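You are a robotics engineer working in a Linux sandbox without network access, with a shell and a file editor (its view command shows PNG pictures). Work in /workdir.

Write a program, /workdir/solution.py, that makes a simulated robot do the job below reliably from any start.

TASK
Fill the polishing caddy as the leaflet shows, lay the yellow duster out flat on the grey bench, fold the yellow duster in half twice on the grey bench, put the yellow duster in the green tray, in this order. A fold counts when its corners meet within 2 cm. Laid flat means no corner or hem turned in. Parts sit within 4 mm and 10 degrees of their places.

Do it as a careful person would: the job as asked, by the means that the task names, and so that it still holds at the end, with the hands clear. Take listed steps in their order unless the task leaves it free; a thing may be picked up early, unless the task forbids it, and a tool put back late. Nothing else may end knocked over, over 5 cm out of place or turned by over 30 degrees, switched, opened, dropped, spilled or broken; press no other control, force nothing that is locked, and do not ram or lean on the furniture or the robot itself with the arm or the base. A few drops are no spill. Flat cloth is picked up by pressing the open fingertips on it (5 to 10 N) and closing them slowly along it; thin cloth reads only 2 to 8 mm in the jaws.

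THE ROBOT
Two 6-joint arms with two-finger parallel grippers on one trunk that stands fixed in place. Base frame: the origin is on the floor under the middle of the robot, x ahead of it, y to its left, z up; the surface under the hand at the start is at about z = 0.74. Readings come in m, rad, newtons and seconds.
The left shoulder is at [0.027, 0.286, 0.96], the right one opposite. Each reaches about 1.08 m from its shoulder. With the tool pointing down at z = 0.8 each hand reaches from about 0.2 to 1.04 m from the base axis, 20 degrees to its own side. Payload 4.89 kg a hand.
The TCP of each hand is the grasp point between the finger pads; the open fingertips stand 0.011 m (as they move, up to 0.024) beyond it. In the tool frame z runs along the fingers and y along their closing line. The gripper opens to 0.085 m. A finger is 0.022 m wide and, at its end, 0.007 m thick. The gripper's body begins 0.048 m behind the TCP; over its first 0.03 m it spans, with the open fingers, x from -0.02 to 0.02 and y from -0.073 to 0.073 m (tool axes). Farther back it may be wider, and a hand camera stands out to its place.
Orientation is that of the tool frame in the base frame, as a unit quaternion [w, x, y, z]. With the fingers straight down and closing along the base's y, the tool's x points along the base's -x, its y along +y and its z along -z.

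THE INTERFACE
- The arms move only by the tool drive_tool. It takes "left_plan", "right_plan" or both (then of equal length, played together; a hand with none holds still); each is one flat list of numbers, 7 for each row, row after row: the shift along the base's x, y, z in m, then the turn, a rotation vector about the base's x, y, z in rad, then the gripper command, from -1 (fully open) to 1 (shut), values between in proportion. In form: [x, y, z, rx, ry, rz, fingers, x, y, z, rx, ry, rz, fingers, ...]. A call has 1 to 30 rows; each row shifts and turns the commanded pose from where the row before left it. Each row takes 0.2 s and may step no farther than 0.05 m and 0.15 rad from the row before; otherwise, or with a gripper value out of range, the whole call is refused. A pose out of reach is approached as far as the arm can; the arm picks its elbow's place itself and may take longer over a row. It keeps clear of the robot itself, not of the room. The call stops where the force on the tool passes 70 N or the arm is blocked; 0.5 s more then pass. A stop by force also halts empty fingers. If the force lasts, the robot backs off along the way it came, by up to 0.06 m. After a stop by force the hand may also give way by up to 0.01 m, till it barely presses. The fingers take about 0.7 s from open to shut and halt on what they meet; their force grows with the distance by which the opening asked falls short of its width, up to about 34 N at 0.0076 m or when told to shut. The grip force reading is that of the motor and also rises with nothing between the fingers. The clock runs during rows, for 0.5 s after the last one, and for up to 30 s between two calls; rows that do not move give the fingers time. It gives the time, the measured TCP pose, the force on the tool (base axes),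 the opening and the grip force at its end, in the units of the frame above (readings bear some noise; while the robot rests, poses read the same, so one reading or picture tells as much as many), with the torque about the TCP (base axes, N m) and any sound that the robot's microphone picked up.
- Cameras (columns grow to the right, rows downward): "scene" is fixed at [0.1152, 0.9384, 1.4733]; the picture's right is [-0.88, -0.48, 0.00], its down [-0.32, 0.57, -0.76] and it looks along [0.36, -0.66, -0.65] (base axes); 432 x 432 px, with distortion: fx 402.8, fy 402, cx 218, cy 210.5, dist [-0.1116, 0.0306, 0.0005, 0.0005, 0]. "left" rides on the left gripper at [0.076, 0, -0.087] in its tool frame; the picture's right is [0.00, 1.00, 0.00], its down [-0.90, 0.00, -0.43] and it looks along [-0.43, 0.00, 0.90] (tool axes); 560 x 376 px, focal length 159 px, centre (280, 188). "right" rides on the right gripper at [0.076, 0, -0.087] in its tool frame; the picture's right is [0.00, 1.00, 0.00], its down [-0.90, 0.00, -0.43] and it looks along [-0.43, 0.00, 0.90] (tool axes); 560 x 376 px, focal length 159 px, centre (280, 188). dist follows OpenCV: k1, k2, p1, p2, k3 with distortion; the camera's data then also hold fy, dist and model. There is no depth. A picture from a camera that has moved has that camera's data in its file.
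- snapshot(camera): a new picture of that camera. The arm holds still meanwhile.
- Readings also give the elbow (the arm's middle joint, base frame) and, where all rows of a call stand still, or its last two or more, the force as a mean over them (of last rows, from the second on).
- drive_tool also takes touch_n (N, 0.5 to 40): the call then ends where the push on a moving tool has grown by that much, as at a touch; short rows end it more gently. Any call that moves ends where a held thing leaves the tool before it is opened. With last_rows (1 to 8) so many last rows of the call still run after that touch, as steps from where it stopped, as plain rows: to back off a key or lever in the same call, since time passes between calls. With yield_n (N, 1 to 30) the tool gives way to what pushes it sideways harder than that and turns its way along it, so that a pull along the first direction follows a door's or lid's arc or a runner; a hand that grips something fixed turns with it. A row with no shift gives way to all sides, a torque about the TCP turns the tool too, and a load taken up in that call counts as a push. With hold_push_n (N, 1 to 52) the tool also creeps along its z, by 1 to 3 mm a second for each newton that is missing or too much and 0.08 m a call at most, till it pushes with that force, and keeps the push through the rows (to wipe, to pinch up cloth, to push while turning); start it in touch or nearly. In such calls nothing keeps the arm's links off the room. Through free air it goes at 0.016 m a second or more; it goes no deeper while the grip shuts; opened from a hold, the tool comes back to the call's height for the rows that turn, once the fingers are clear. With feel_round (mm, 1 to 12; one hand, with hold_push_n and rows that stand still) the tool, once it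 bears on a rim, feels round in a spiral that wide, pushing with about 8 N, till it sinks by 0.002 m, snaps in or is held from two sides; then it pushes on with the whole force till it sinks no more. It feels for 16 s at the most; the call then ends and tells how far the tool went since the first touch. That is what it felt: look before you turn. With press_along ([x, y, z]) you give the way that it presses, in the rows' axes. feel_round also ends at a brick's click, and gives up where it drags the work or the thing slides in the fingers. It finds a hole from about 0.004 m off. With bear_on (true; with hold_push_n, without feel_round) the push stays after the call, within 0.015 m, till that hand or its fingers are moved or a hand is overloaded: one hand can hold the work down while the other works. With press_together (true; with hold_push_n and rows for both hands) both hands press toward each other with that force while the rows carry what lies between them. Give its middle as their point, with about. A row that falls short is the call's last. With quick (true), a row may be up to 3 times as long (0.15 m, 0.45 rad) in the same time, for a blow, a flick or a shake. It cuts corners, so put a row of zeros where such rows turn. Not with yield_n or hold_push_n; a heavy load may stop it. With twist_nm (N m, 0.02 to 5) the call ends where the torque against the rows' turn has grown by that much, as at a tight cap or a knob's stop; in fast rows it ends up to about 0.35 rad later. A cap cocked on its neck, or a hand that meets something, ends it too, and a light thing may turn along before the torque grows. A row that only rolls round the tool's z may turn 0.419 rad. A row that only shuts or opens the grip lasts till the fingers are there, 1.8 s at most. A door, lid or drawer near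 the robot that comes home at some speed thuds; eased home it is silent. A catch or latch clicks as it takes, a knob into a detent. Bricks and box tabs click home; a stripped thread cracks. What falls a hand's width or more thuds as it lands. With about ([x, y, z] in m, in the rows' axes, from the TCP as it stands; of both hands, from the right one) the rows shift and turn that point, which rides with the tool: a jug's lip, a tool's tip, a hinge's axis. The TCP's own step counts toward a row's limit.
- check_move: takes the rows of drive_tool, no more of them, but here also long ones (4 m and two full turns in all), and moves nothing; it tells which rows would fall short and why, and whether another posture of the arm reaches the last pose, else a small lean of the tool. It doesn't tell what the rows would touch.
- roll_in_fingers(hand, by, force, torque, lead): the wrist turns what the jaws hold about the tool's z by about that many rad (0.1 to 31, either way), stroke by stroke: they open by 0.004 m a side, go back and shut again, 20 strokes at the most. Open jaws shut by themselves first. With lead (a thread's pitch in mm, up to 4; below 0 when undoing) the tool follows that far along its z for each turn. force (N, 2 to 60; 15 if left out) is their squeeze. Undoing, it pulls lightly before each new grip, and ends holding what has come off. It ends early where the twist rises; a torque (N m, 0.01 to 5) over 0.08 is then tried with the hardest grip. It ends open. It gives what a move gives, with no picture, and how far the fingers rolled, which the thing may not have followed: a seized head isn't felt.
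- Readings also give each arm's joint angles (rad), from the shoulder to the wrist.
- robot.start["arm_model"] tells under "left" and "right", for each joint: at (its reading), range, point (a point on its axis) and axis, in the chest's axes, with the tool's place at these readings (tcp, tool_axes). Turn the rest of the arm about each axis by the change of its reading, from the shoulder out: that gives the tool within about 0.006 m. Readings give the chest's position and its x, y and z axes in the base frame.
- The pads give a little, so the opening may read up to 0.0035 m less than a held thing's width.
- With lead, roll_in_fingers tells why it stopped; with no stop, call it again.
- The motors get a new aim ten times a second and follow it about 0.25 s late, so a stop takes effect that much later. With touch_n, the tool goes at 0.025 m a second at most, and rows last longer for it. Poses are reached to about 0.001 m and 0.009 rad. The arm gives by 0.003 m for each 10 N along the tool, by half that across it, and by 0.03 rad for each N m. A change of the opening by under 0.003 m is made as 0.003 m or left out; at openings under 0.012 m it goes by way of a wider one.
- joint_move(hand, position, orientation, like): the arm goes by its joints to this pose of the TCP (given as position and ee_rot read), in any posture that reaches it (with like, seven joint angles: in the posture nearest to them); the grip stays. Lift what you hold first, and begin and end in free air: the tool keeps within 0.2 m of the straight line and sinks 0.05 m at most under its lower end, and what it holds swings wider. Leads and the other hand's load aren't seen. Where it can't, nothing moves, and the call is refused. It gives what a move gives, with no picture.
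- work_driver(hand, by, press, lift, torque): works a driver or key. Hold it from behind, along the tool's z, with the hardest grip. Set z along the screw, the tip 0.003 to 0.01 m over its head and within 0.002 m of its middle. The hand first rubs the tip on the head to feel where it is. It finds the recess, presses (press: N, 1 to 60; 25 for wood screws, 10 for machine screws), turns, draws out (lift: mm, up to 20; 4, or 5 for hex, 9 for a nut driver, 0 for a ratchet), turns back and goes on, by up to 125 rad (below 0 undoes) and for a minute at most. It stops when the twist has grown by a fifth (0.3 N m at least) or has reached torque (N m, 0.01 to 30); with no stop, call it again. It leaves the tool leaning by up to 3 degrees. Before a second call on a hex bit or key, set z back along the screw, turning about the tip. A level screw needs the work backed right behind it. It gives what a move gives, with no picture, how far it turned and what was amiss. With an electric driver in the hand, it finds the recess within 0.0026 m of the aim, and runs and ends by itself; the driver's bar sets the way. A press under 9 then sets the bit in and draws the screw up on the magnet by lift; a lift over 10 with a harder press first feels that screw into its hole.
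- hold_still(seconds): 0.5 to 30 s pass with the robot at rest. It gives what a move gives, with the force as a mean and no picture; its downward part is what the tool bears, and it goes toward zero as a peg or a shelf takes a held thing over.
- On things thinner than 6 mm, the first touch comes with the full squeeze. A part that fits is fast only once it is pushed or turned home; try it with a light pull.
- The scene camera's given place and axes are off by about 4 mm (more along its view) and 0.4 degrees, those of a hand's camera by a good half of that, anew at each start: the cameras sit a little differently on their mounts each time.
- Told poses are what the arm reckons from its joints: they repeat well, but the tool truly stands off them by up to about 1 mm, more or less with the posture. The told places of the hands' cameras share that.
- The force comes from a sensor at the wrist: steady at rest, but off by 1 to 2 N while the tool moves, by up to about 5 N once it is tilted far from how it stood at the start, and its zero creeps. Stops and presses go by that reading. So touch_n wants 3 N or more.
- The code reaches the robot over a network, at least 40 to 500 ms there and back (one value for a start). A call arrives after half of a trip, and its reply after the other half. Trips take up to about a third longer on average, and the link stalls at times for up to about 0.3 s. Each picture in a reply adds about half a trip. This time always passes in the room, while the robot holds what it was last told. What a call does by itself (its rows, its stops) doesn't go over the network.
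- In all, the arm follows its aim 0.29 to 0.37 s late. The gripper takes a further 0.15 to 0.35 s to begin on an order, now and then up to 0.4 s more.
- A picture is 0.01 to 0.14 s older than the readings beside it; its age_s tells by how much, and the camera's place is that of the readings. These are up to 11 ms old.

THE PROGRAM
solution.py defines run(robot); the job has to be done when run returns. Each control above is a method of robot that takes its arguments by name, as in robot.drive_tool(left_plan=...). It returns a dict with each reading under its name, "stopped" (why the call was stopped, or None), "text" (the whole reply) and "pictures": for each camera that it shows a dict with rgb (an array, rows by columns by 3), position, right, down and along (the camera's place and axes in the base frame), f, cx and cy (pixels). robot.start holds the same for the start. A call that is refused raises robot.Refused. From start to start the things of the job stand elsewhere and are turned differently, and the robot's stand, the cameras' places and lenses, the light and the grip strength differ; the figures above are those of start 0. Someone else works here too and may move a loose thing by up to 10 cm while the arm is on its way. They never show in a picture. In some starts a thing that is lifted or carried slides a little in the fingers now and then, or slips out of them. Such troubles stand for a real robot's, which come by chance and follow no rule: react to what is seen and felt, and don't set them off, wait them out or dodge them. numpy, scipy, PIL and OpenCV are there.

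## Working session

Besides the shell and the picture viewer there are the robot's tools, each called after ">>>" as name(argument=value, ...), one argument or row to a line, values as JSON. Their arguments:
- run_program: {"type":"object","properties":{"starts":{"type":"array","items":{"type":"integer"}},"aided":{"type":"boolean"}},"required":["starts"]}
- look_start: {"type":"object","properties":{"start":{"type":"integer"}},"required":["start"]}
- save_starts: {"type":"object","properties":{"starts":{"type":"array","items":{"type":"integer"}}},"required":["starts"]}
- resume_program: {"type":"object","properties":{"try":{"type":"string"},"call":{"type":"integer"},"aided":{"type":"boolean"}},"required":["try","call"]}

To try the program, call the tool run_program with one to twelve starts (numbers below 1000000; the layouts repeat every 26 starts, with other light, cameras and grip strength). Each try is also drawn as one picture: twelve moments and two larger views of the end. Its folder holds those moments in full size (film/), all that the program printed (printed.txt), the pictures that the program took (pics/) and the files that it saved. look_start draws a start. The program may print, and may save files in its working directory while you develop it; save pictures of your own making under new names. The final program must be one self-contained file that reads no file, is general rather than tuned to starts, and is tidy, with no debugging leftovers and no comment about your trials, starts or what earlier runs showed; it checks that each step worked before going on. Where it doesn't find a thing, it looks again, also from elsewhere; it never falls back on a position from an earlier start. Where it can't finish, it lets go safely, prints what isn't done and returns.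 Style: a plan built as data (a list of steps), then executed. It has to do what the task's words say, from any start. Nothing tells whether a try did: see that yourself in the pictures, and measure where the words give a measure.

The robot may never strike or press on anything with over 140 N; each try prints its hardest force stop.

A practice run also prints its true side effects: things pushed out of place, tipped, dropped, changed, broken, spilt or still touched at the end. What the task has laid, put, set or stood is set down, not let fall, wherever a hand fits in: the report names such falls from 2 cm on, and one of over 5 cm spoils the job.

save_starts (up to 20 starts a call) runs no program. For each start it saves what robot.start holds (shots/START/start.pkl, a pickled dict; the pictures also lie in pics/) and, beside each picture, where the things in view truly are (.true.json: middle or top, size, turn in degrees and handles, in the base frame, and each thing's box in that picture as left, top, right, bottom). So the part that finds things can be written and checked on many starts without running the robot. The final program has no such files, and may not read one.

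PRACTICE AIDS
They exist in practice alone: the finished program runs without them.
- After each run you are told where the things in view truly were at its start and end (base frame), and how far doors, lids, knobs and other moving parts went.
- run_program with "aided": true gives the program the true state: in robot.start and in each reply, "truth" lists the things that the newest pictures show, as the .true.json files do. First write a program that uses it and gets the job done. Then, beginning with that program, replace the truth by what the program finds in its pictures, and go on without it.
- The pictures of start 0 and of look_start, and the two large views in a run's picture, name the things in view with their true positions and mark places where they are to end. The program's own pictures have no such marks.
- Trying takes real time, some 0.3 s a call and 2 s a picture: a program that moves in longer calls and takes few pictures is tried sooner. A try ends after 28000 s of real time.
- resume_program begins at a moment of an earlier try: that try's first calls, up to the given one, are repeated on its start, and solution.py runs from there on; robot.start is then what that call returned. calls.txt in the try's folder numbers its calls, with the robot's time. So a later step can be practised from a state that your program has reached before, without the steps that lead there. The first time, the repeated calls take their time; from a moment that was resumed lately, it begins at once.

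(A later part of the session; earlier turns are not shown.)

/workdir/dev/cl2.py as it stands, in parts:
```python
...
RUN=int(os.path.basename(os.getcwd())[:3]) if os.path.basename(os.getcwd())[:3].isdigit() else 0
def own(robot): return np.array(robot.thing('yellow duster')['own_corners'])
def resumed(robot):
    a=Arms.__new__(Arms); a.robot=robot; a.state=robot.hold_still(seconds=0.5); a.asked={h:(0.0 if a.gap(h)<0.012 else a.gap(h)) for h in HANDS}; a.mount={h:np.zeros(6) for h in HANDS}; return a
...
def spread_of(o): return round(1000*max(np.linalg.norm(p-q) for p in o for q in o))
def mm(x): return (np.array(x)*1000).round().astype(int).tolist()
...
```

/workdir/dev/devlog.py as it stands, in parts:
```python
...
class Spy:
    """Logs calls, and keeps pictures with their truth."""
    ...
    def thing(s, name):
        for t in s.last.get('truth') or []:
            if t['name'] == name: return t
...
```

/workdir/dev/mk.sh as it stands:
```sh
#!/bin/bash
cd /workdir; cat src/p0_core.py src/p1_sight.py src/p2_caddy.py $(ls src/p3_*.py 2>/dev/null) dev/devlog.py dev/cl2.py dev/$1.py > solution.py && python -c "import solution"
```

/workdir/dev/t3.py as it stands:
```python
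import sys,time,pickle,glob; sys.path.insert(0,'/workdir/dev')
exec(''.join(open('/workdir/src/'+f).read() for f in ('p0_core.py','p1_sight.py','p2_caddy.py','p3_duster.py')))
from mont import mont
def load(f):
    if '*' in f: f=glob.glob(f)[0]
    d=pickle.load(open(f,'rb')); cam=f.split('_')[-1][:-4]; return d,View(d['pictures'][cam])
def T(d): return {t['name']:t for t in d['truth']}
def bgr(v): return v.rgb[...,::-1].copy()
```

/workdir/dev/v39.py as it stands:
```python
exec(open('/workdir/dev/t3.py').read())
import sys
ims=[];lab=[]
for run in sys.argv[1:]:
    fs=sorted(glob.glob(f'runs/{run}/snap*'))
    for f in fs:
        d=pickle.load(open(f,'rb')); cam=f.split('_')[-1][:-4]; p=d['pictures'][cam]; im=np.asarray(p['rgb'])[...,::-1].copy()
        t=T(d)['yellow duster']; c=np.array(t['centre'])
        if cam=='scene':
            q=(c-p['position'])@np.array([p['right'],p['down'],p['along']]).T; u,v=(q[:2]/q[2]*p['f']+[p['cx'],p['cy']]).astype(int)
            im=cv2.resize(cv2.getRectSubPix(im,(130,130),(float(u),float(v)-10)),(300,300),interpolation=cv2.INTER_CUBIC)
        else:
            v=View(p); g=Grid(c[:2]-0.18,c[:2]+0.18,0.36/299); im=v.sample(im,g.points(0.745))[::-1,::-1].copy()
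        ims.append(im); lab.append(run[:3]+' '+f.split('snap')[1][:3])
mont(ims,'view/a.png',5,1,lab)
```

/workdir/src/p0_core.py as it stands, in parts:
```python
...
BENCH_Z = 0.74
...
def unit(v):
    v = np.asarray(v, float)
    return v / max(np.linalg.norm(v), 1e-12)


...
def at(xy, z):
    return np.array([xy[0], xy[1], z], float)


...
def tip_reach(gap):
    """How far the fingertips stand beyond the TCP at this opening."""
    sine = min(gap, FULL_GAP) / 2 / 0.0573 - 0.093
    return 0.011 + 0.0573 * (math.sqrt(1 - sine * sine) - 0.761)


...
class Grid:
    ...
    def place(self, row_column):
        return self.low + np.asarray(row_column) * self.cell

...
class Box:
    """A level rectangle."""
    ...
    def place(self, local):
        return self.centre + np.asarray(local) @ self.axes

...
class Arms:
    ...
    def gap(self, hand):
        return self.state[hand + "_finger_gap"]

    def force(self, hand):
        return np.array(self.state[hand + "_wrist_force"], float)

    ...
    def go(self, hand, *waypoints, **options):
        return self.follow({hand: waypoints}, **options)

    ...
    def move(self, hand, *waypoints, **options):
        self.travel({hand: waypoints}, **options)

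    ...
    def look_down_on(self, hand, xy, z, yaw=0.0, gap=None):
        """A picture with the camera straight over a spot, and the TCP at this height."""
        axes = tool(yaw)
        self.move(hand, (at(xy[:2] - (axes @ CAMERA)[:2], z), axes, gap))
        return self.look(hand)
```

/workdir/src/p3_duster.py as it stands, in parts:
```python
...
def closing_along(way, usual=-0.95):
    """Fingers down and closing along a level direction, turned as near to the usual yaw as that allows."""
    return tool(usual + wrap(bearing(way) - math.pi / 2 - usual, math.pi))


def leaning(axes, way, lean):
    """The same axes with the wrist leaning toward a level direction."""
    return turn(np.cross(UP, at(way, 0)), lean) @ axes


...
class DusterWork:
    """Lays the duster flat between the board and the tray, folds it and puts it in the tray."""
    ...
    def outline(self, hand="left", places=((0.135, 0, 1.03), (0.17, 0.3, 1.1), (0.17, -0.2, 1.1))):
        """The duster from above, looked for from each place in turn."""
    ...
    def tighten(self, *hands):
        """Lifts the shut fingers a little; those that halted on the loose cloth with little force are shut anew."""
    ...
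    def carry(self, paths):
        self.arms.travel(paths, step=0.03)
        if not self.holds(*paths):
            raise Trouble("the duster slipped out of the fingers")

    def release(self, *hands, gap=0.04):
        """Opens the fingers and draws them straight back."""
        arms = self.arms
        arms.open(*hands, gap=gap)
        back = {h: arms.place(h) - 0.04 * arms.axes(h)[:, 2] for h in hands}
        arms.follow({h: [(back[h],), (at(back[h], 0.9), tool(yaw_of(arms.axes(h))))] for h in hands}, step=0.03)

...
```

View /workdir/view/a.png

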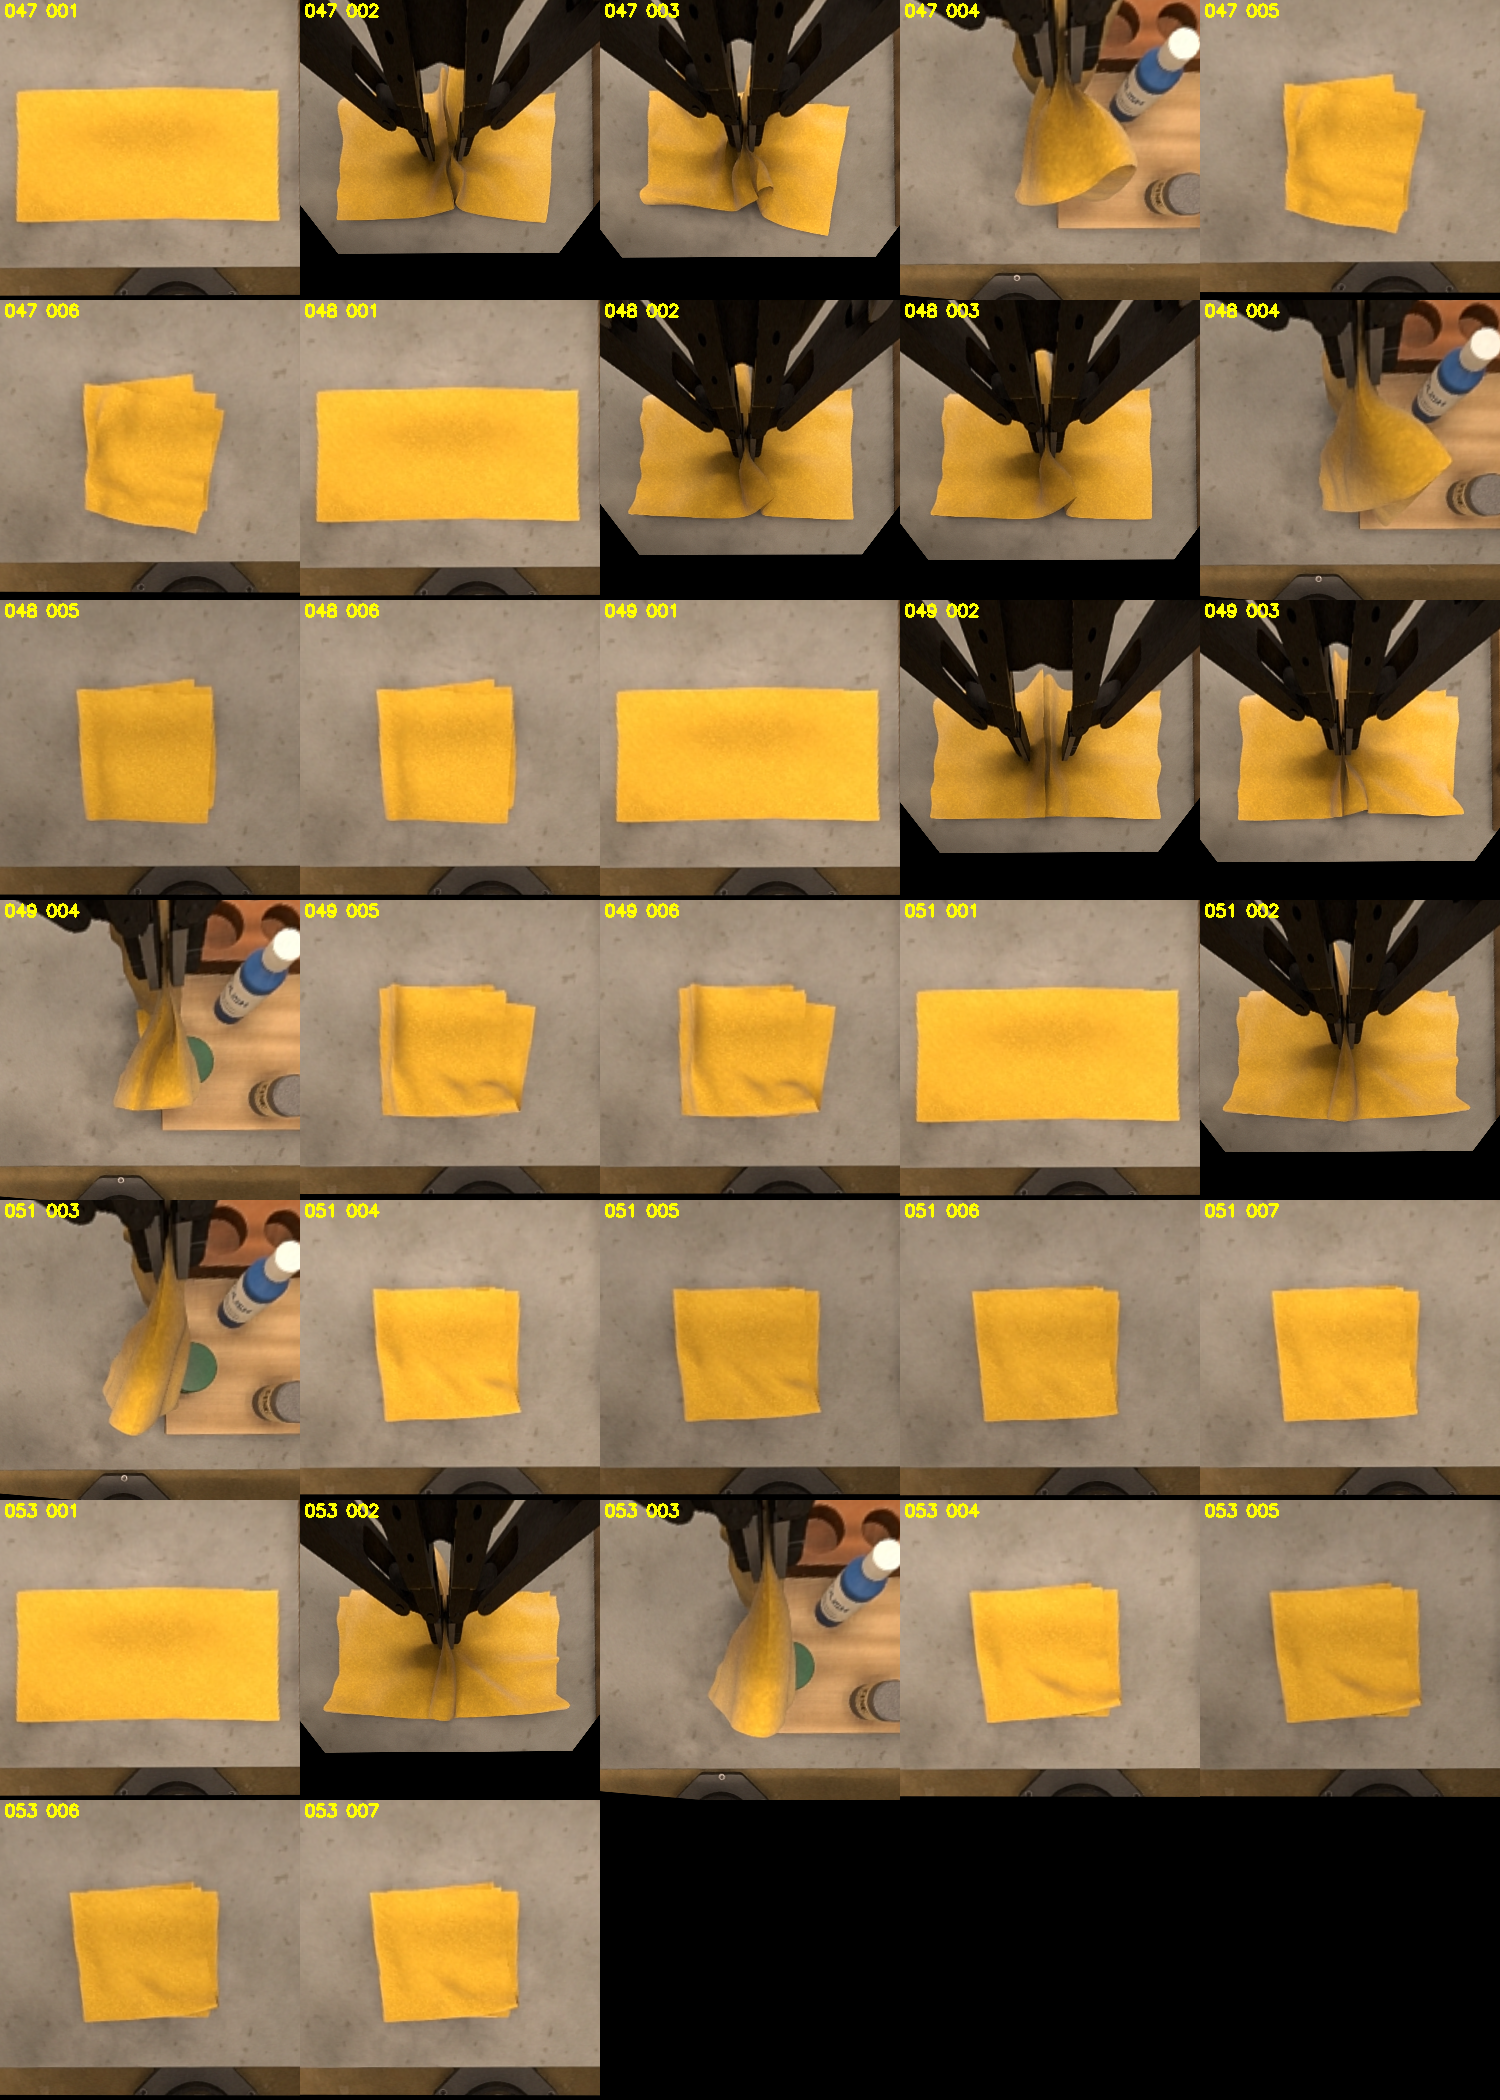

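```bash
cd /workdir && sed -n 14,60p dev/exp27.py | cut -c1-220; python dev/v39.py 057_start11 062_start11 064_start11
```

```text
def run(robot):
    robot=Spy(robot); a=resumed(robot); d=DusterWork(a,None); h='left'
    d.origin=np.array([0.445,0.097])
    V=(RUN-64)%2; print(V)
    d.stand_by('left')
    a.move('right',((0.575,-0.074,0.9),tool(math.pi/2),0.0),((0.575,-0.074,0.782),)); a.go('right',((0.575,-0.15,0.782),),step=0.02); d.stand_by('right')
    box=d.outline().box; w=box.axes[1]; s=-1
    scoop2(robot,a,d,box,-w,0.6,0.045,0.016)
    prof=[(0.12,0.83,0.3),(0.07,0.88,0.0),(0.0,0.89,-0.3),(-0.06,0.868,-0.6),(-0.115,0.825,-0.8),(-0.139,0.777,-0.8)]
    d.carry({h:[(at(box.place((0.005,s*y)),z),leaning(closing_along(w),w,s*l)) for y,z,l in prof]})
    d.release(h,gap=0.022)
    box=d.outline().box; way=box.axes[1]; rel(robot,a,'start')
    scoop2(robot,a,d,box,way,0.6,0.055,0.016,dx=(0.005,0.03)[V])
    tray=Box((0.655,0.464),math.radians(-2),(0.23,0.23)); dx=(0.008,0.033)[V]
    axes = leaning(closing_along(tray.axes[1]), tray.axes[1], 0.6)
    d.carry({h:[(at(a.place("left"), 0.83),),(at(tray.place((dx,-0.115)),0.84),axes)]}); rel(robot,a,'rim')
    d.carry({h:[(at(tray.place((dx,r)),z),axes) for r,z in ((0.0, 0.825), (0.068, 0.81), (0.068, 0.777))]}); rel(robot,a,'in')
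    d.release(h,gap=0.022); rel(robot,a,'end'); a.look_down_on(h,tray.centre,1.0)
```

View /workdir/view/a.png

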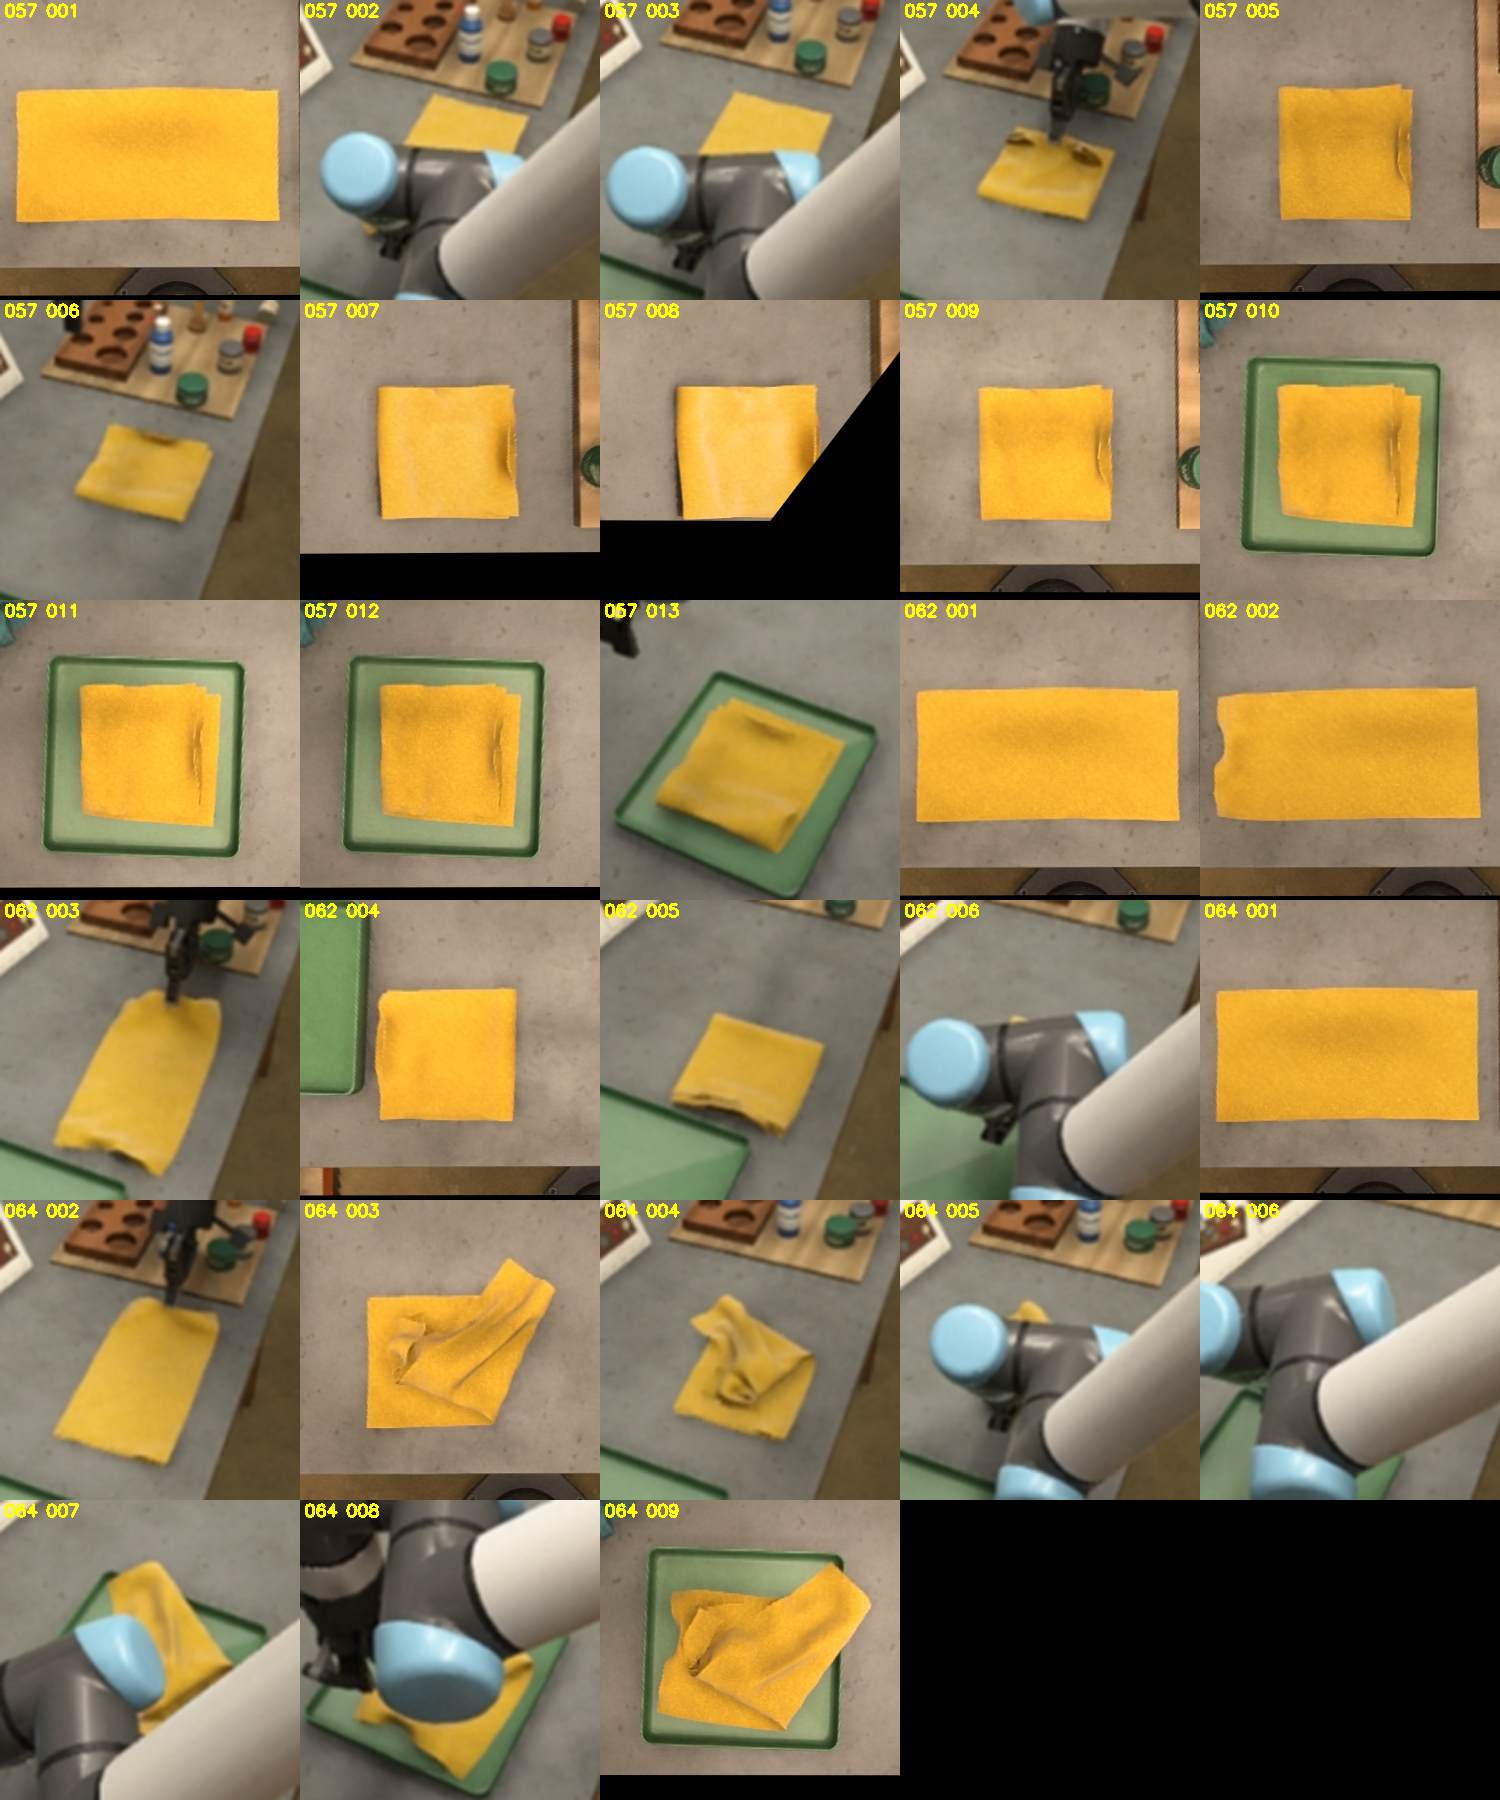

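```bash
cd /workdir && cat > dev/exp28.py <<'E'
def rel(robot,a,tag,cam='scene',hand='left'):
    robot.snapshot(camera=cam); o=own(robot); t=robot.thing('yellow duster')
    print(tag,'xy',spread_of(o[:,:2]),'3d',spread_of(o),mm(o-o.mean(0)),'tcp',mm(o.mean(0)-a.place(hand)),'top',t['top_z'],'gap',a.gap(hand)); return o
def scoop3(a,d,edge,way,lean,gap,depth,usual=-0.95,dz=-0.0005):
    axes = leaning(closing_along(way,usual), way, lean)
    toe = axes[:, 2] * tip_reach(gap) - axes[:, 1] * np.sign(axes[2, 1]) * (gap / 2 + 0.007)
    before, under = edge+way*0.012, edge-way*depth
    a.move("left", (at(before, 0.85) - toe, axes, gap), (at(before, BENCH_Z + 0.01) - toe,))
    a.go("left", (at(before, BENCH_Z - 0.01) - toe,), touch_n=3); f0=a.force('left')
    a.go("left", (at(under - toe[:2], a.place("left")[2] + dz),), step=0.012); print('F',f0,a.force('left'),mm(a.place('left')+toe))
    a.go("left", (None, None, 0.0), (None,))
    d.tighten('left')
def run(robot):
    robot=Spy(robot); a=resumed(robot); d=DusterWork(a,None); h='left'
    d.origin=np.array([0.445,0.097])
    V='ab'[(RUN-66)%2]; print(V)
    box=d.outline().box; w=box.axes[1]
    scoop3(a,d,box.place((0.005,box.size[1]/2)),w,0.6,0.045,0.018); rel(robot,a,'scooped')
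    d.carry({h:[(a.place(h)+at(w*0.055,0),)]}); box.centre=box.centre+w*0.051
    prof=[(0.12,0.83,0.3),(0.07,0.88,0.0),(0.0,0.89,-0.3),(-0.06,0.868,-0.6),(-0.115,0.825,-0.8),(-0.143,0.777,-0.8)]
    P=[(at(box.place((0.005,y)),z),leaning(closing_along(w),w,l)) for y,z,l in prof]
    d.carry({h:P[:2]}); rel(robot,a,'mid','left'); d.carry({h:P[2:]})
    d.release(h,gap=0.022)
    box=d.outline().box; rel(robot,a,'start')
    tray=Box((0.655,0.464),math.radians(-2),(0.23,0.23))
    way=-box.axes[0]; edge=box.place((-box.size[0]/2,0))
    scoop3(a,d,edge,way,0.8,0.05,0.02,usual=0.95); rel(robot,a,'tight')
    if V=='a':
        T=tray.axes[1]; ax=leaning(closing_along(T),T,0.6)
        mid=unit(T+way); p=a.place(h)
        d.carry({h:[(at(p[:2]+0.01*way,0.79),),(at(p[:2]+0.08*T+0.01*way,0.8),leaning(closing_along(mid,0.95),mid,0.6)),(at(tray.place((-0.04,-0.2)),0.81),ax)]}); rel(robot,a,'turned')
        d.carry({h:[(at(tray.place((0,-0.115)),0.825),ax)]}); rel(robot,a,'rim')
        d.carry({h:[(at(tray.place((0,r)),z),ax) for r,z in ((-0.02, 0.81), (0.04, 0.785), (0.073, 0.777))]}); rel(robot,a,'in')
    else:
        T=-tray.axes[0]; p=a.place(h)
        def A(l,T=T): return leaning(closing_along(T,0.95),T,l)
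        d.carry({h:[(at(p[:2]-0.01*way,0.84),A(0.5,way)),(at(p[:2]-0.06*way,0.91),A(0.2,way)),(at(p[:2]-0.09*way,0.95),)]})
        d.carry({h:[(at(tray.centre-0.09*T,0.95),A(0.2))]+[(None,)]*3}); rel(robot,a,'hang')
        d.carry({h:[(at(tray.centre+r*T,z),A(l)) for r,z,l in ((-0.09,0.922,0.2),(-0.045,0.893,0.3),(0.005,0.86,0.4),(0.05,0.82,0.6),(0.078,0.777,0.6))]}); rel(robot,a,'in')
    d.release(h,gap=0.022); a.look_down_on(h,tray.centre,1.0); rel(robot,a,'end')
E
bash dev/mk.sh exp28
```

```text
(no output)
```

>>> resume_program(
  try="041_start11",
  call=210,
  aided=true,
)

```text
start 11: the program crashed; ended at 493 s after 26 calls; force stops 0; side effects: none; picture: runs/066_start11/film.png
truly, at the start (base frame, m): green wax tin middle [0.564, -0.113, 0.767], turned 115.0 degrees; steel wool roll middle [0.527, -0.213, 0.773], turned -90.0 degrees; red touch-up pot middle [0.505, -0.281, 0.769], turned 140.0 degrees; cream touch-up pot middle [0.5, -0.404, 0.756], turned -1.0 degrees; blue polish bottle middle [0.635, -0.171, 0.797], turned -71.0 degrees; orange oil bottle middle [0.572, -0.361, 0.795], turned 58.0 degrees; round dusting brush middle [0.61, -0.31, 0.801], turned -90.0 degrees; yellow duster middle [0.645, 0.101, 0.762], its own corners [[0.706, 0.128, 0.744], [0.728, 0.044, 0.742], [0.65, 0.128, 0.789], [0.571, 0.176, 0.746]], 20% lying open; grey bench top [0.845, 0.1, 0.74], turned -90.0 degrees; duster tray top [0.655, 0.464, 0.744], turned -92.0 degrees; caddy board middle [0.655, -0.23, 0.751], turned -90.0 degrees; polishing caddy middle [0.74, -0.23, 0.761], turned -90.0 degrees
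truly, at the end (base frame, m): green wax tin middle [0.563, -0.115, 0.767], turned 114.0 degrees; steel wool roll middle [0.527, -0.213, 0.773], turned -90.0 degrees; red touch-up pot middle [0.505, -0.281, 0.769], turned 140.0 degrees; cream touch-up pot middle [0.5, -0.404, 0.756], turned -1.0 degrees; blue polish bottle middle [0.635, -0.171, 0.797], turned -71.0 degrees; orange oil bottle middle [0.572, -0.361, 0.795], turned 58.0 degrees; round dusting brush middle [0.61, -0.31, 0.801], turned -90.0 degrees; yellow duster middle [0.599, 0.137, 0.747], its own corners [[0.563, 0.064, 0.75], [0.559, 0.091, 0.748], [0.623, 0.004, 0.741], [0.624, 0.005, 0.747]], 32% lying open; grey bench top [0.845, 0.1, 0.74], turned -90.0 degrees; duster tray top [0.655, 0.464, 0.744], turned -92.0 degrees; green tray middle [0.655, 0.464, 0.751], turned -92.0 degrees; caddy board middle [0.655, -0.23, 0.751], turned -90.0 degrees; polishing caddy middle [0.74, -0.23, 0.761], turned -90.0 degrees; caddy leaflet middle [0.986, 0.111, 0.873], turned -104.0 degrees
a
F [ 1.5 -0.4  1.1] [1.  2.4 3.4] [585, 240, 739]
scooped xy 311 3d 311 [[-5, 152, 5], [-12, 155, 4], [8, -155, -7], [8, -153, 0]] tcp [67, -135, -38] top 0.782 gap 0.0048
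mid xy 257 3d 282 [[-2, 126, 56], [-6, 129, 56], [4, -128, -60], [4, -126, -53]] tcp [64, -93, -79] top 0.875 gap 0.0048
start xy 14 3d 17 [[6, -6, 0], [6, 2, 7], [-6, 1, -5], [-5, 2, -3]] tcp [2, -101, -284] top 0.76 gap 0.0847
F [ 1.6 -0.9 -1. ] [ 0.8 -1.   1.5] [513, 64, 739]
tight xy 14 3d 15 [[7, -6, 1], [4, 2, 5], [-5, 1, -4], [-5, 2, -2]] tcp [154, -68, -44] top 0.774 gap 0.0011
Traceback (most recent call last):
  File "solution.py", line 1400, in run
    d.carry({h:[(at(p[:2]+0.01*way,0.79),),(at(p[:2]+0.08*T+0.01*way,0.8),leaning(closing_along(mid,0.95),mid,0.6)),(at(tray.place((-0.04,-0.2)),0.81),ax)]}); rel(robot,a,'turned')
    ~~~~~~~^^^^^^^^^^^^^^^^^^^^^^^^^^^^^^^^^^^^^^^^^^^^^^^^^^^^^^^^^^^^^^^^^^^^^^^^^^^^^^^^^^^^^^^^^^^^^^^^^^^^^^^^^^^^^^^^^^^^^^^^^^^^^^^^^^^^^^^^^^^^^^^^^^
  File "solution.py", line 1056, in carry
    self.arms.travel(paths, step=0.03)
    ~~~~~~~~~~~~~~~~^^^^^^^^^^^^^^^^^^
  File "solution.py", line 300, in travel
    raise Trouble(self.state["stopped"])
<run_path>.Trouble: stopped in row 14 (left hand): the held thing left the tool; the commanded pose is now the measured one
```

>>> resume_program(
  try="041_start11",
  call=210,
  aided=true,
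)

```text
start 11: the program ran to its end; ended at 505 s after 35 calls; force stops 0; side effects: none; picture: runs/067_start11/film.png
truly, at the start (base frame, m): green wax tin middle [0.564, -0.113, 0.767], turned 115.0 degrees; steel wool roll middle [0.527, -0.213, 0.773], turned -90.0 degrees; red touch-up pot middle [0.505, -0.281, 0.769], turned 140.0 degrees; cream touch-up pot middle [0.5, -0.404, 0.756], turned -1.0 degrees; blue polish bottle middle [0.635, -0.171, 0.797], turned -71.0 degrees; orange oil bottle middle [0.572, -0.361, 0.795], turned 58.0 degrees; round dusting brush middle [0.61, -0.31, 0.801], turned -90.0 degrees; yellow duster middle [0.645, 0.101, 0.762], its own corners [[0.706, 0.128, 0.744], [0.728, 0.044, 0.742], [0.65, 0.128, 0.789], [0.571, 0.176, 0.746]], 20% lying open; grey bench top [0.845, 0.1, 0.74], turned -90.0 degrees; duster tray top [0.655, 0.464, 0.744], turned -92.0 degrees; caddy board middle [0.655, -0.23, 0.751], turned -90.0 degrees; polishing caddy middle [0.74, -0.23, 0.761], turned -90.0 degrees
truly, at the end (base frame, m): green wax tin middle [0.563, -0.116, 0.767], turned 112.0 degrees; steel wool roll middle [0.527, -0.213, 0.773], turned -90.0 degrees; red touch-up pot middle [0.505, -0.281, 0.769], turned 140.0 degrees; cream touch-up pot middle [0.5, -0.404, 0.756], turned -1.0 degrees; blue polish bottle middle [0.635, -0.171, 0.797], turned -71.0 degrees; orange oil bottle middle [0.572, -0.361, 0.795], turned 58.0 degrees; round dusting brush middle [0.61, -0.31, 0.801], turned -90.0 degrees; yellow duster middle [0.67, 0.477, 0.756], its own corners [[0.719, 0.375, 0.749], [0.722, 0.391, 0.751], [0.679, 0.43, 0.745], [0.676, 0.422, 0.746]], 27% lying open; grey bench top [0.845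, 0.1, 0.74], turned -90.0 degrees; duster tray top [0.654, 0.464, 0.744], turned -92.0 degrees; green tray middle [0.654, 0.464, 0.751], turned -92.0 degrees; caddy board middle [0.655, -0.23, 0.751], turned -90.0 degrees; teal painting t-shirt middle [0.851, 0.687, 0.771], its own corners (two of the hem, then the upper outer ends) [[0.817, 0.674, 0.747], [0.844, 0.671, 0.741], [0.908, 0.602, 0.741], [0.823, 0.789, 0.741]], the middle of its top edge [0.894, 0.705, 0.742], 21% lying open; polishing caddy middle [0.74, -0.23, 0.761], turned -90.0 degrees
b
F [0.9 0.3 1.1] [0.7 3.  3.7] [584, 240, 739]
scooped xy 311 3d 311 [[-5, 153, 6], [-11, 155, 3], [7, -155, -7], [7, -153, 0]] tcp [68, -136, -38] top 0.78 gap 0.0044
mid xy 261 3d 286 [[-6, 128, 59], [-11, 130, 56], [8, -130, -61], [8, -128, -55]] tcp [67, -95, -79] top 0.874 gap 0.004
start xy 10 3d 20 [[1, -6, -1], [-1, 5, 11], [0, 0, -8], [1, 2, -3]] tcp [5, -104, -282] top 0.763 gap 0.0851
F [ 1.5 -0.6 -1.3] [ 0.1 -0.7  1.3] [522, 70, 739]
tight xy 9 3d 15 [[1, -5, 0], [-1, 4, 7], [0, 0, -7], [1, 2, -1]] tcp [143, -77, -42] top 0.78 gap 0.0029
hang xy 66 3d 79 [[18, -13, 16], [36, -7, 22], [-27, 14, -21], [-28, 7, -17]] tcp [-17, -46, -184] top 0.935 gap 0.0029
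in xy 67 3d 67 [[20, -29, 0], [22, -13, 3], [-20, 25, -3], [-23, 17, -2]] tcp [122, -62, -30] top 0.795 gap 0.0029
end xy 68 3d 68 [[20, -29, 1], [23, -13, 3], [-20, 26, -3], [-23, 18, -2]] tcp [-33, -59, -252] top 0.792 gap 0.0216
```

```bash
cd /workdir && python dev/v39.py 066_start11 067_start11
```

```text
(no output)
```

```bash
cd /workdir; ls; ls dev | tr '\n' ' '; wc -l src/*.py; ls runs | tail -20
```

```text
dev
pics
runs
shots
solution.py
src
start0
view
base.py cad0.py cl0.py cl1.py cl2.py col1.py colstat.py crops.py devlog.py dims.py exp10.py exp11.py exp12.py exp13.py exp14.py exp15.py exp16.py exp17.py exp18.py exp19.py exp2.py exp20.py exp21.py exp22.py exp23.py exp24.py exp25.py exp26.py exp27.py exp28.py exp3.py exp4.py exp5.py exp6.py exp7.py exp8.py exp9.py gf.py hang.py ins1.py lg.sh mk.sh mkfinal.sh mkfull.sh mont.py p3_old.py p3_run041.py pinches.py rect.py run_caddy.py run_cloth.py run_full.py side.py stats1.py story.py summ.py summ2.py t3.py t_cal.py t_find.py t_find2.py t_flat.py t_held.py t_room.py t_sign.py v35.py v36.py v37.py v38.py v39.py v65.py   322 src/p0_core.py
  251 src/p1_sight.py
  300 src/p2_caddy.py
  444 src/p3_duster.py
   60 src/p4_plan.py
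 1377 total
059_start11
060_start11
061_start11
062_start11
063_start11
064_start11
065_start26
065_start32
065_start35
065_start37
065_start39
065_start41
065_start43
065_start45
065_start47
065_start48
065_start49
065_start51
066_start11
067_start11
```

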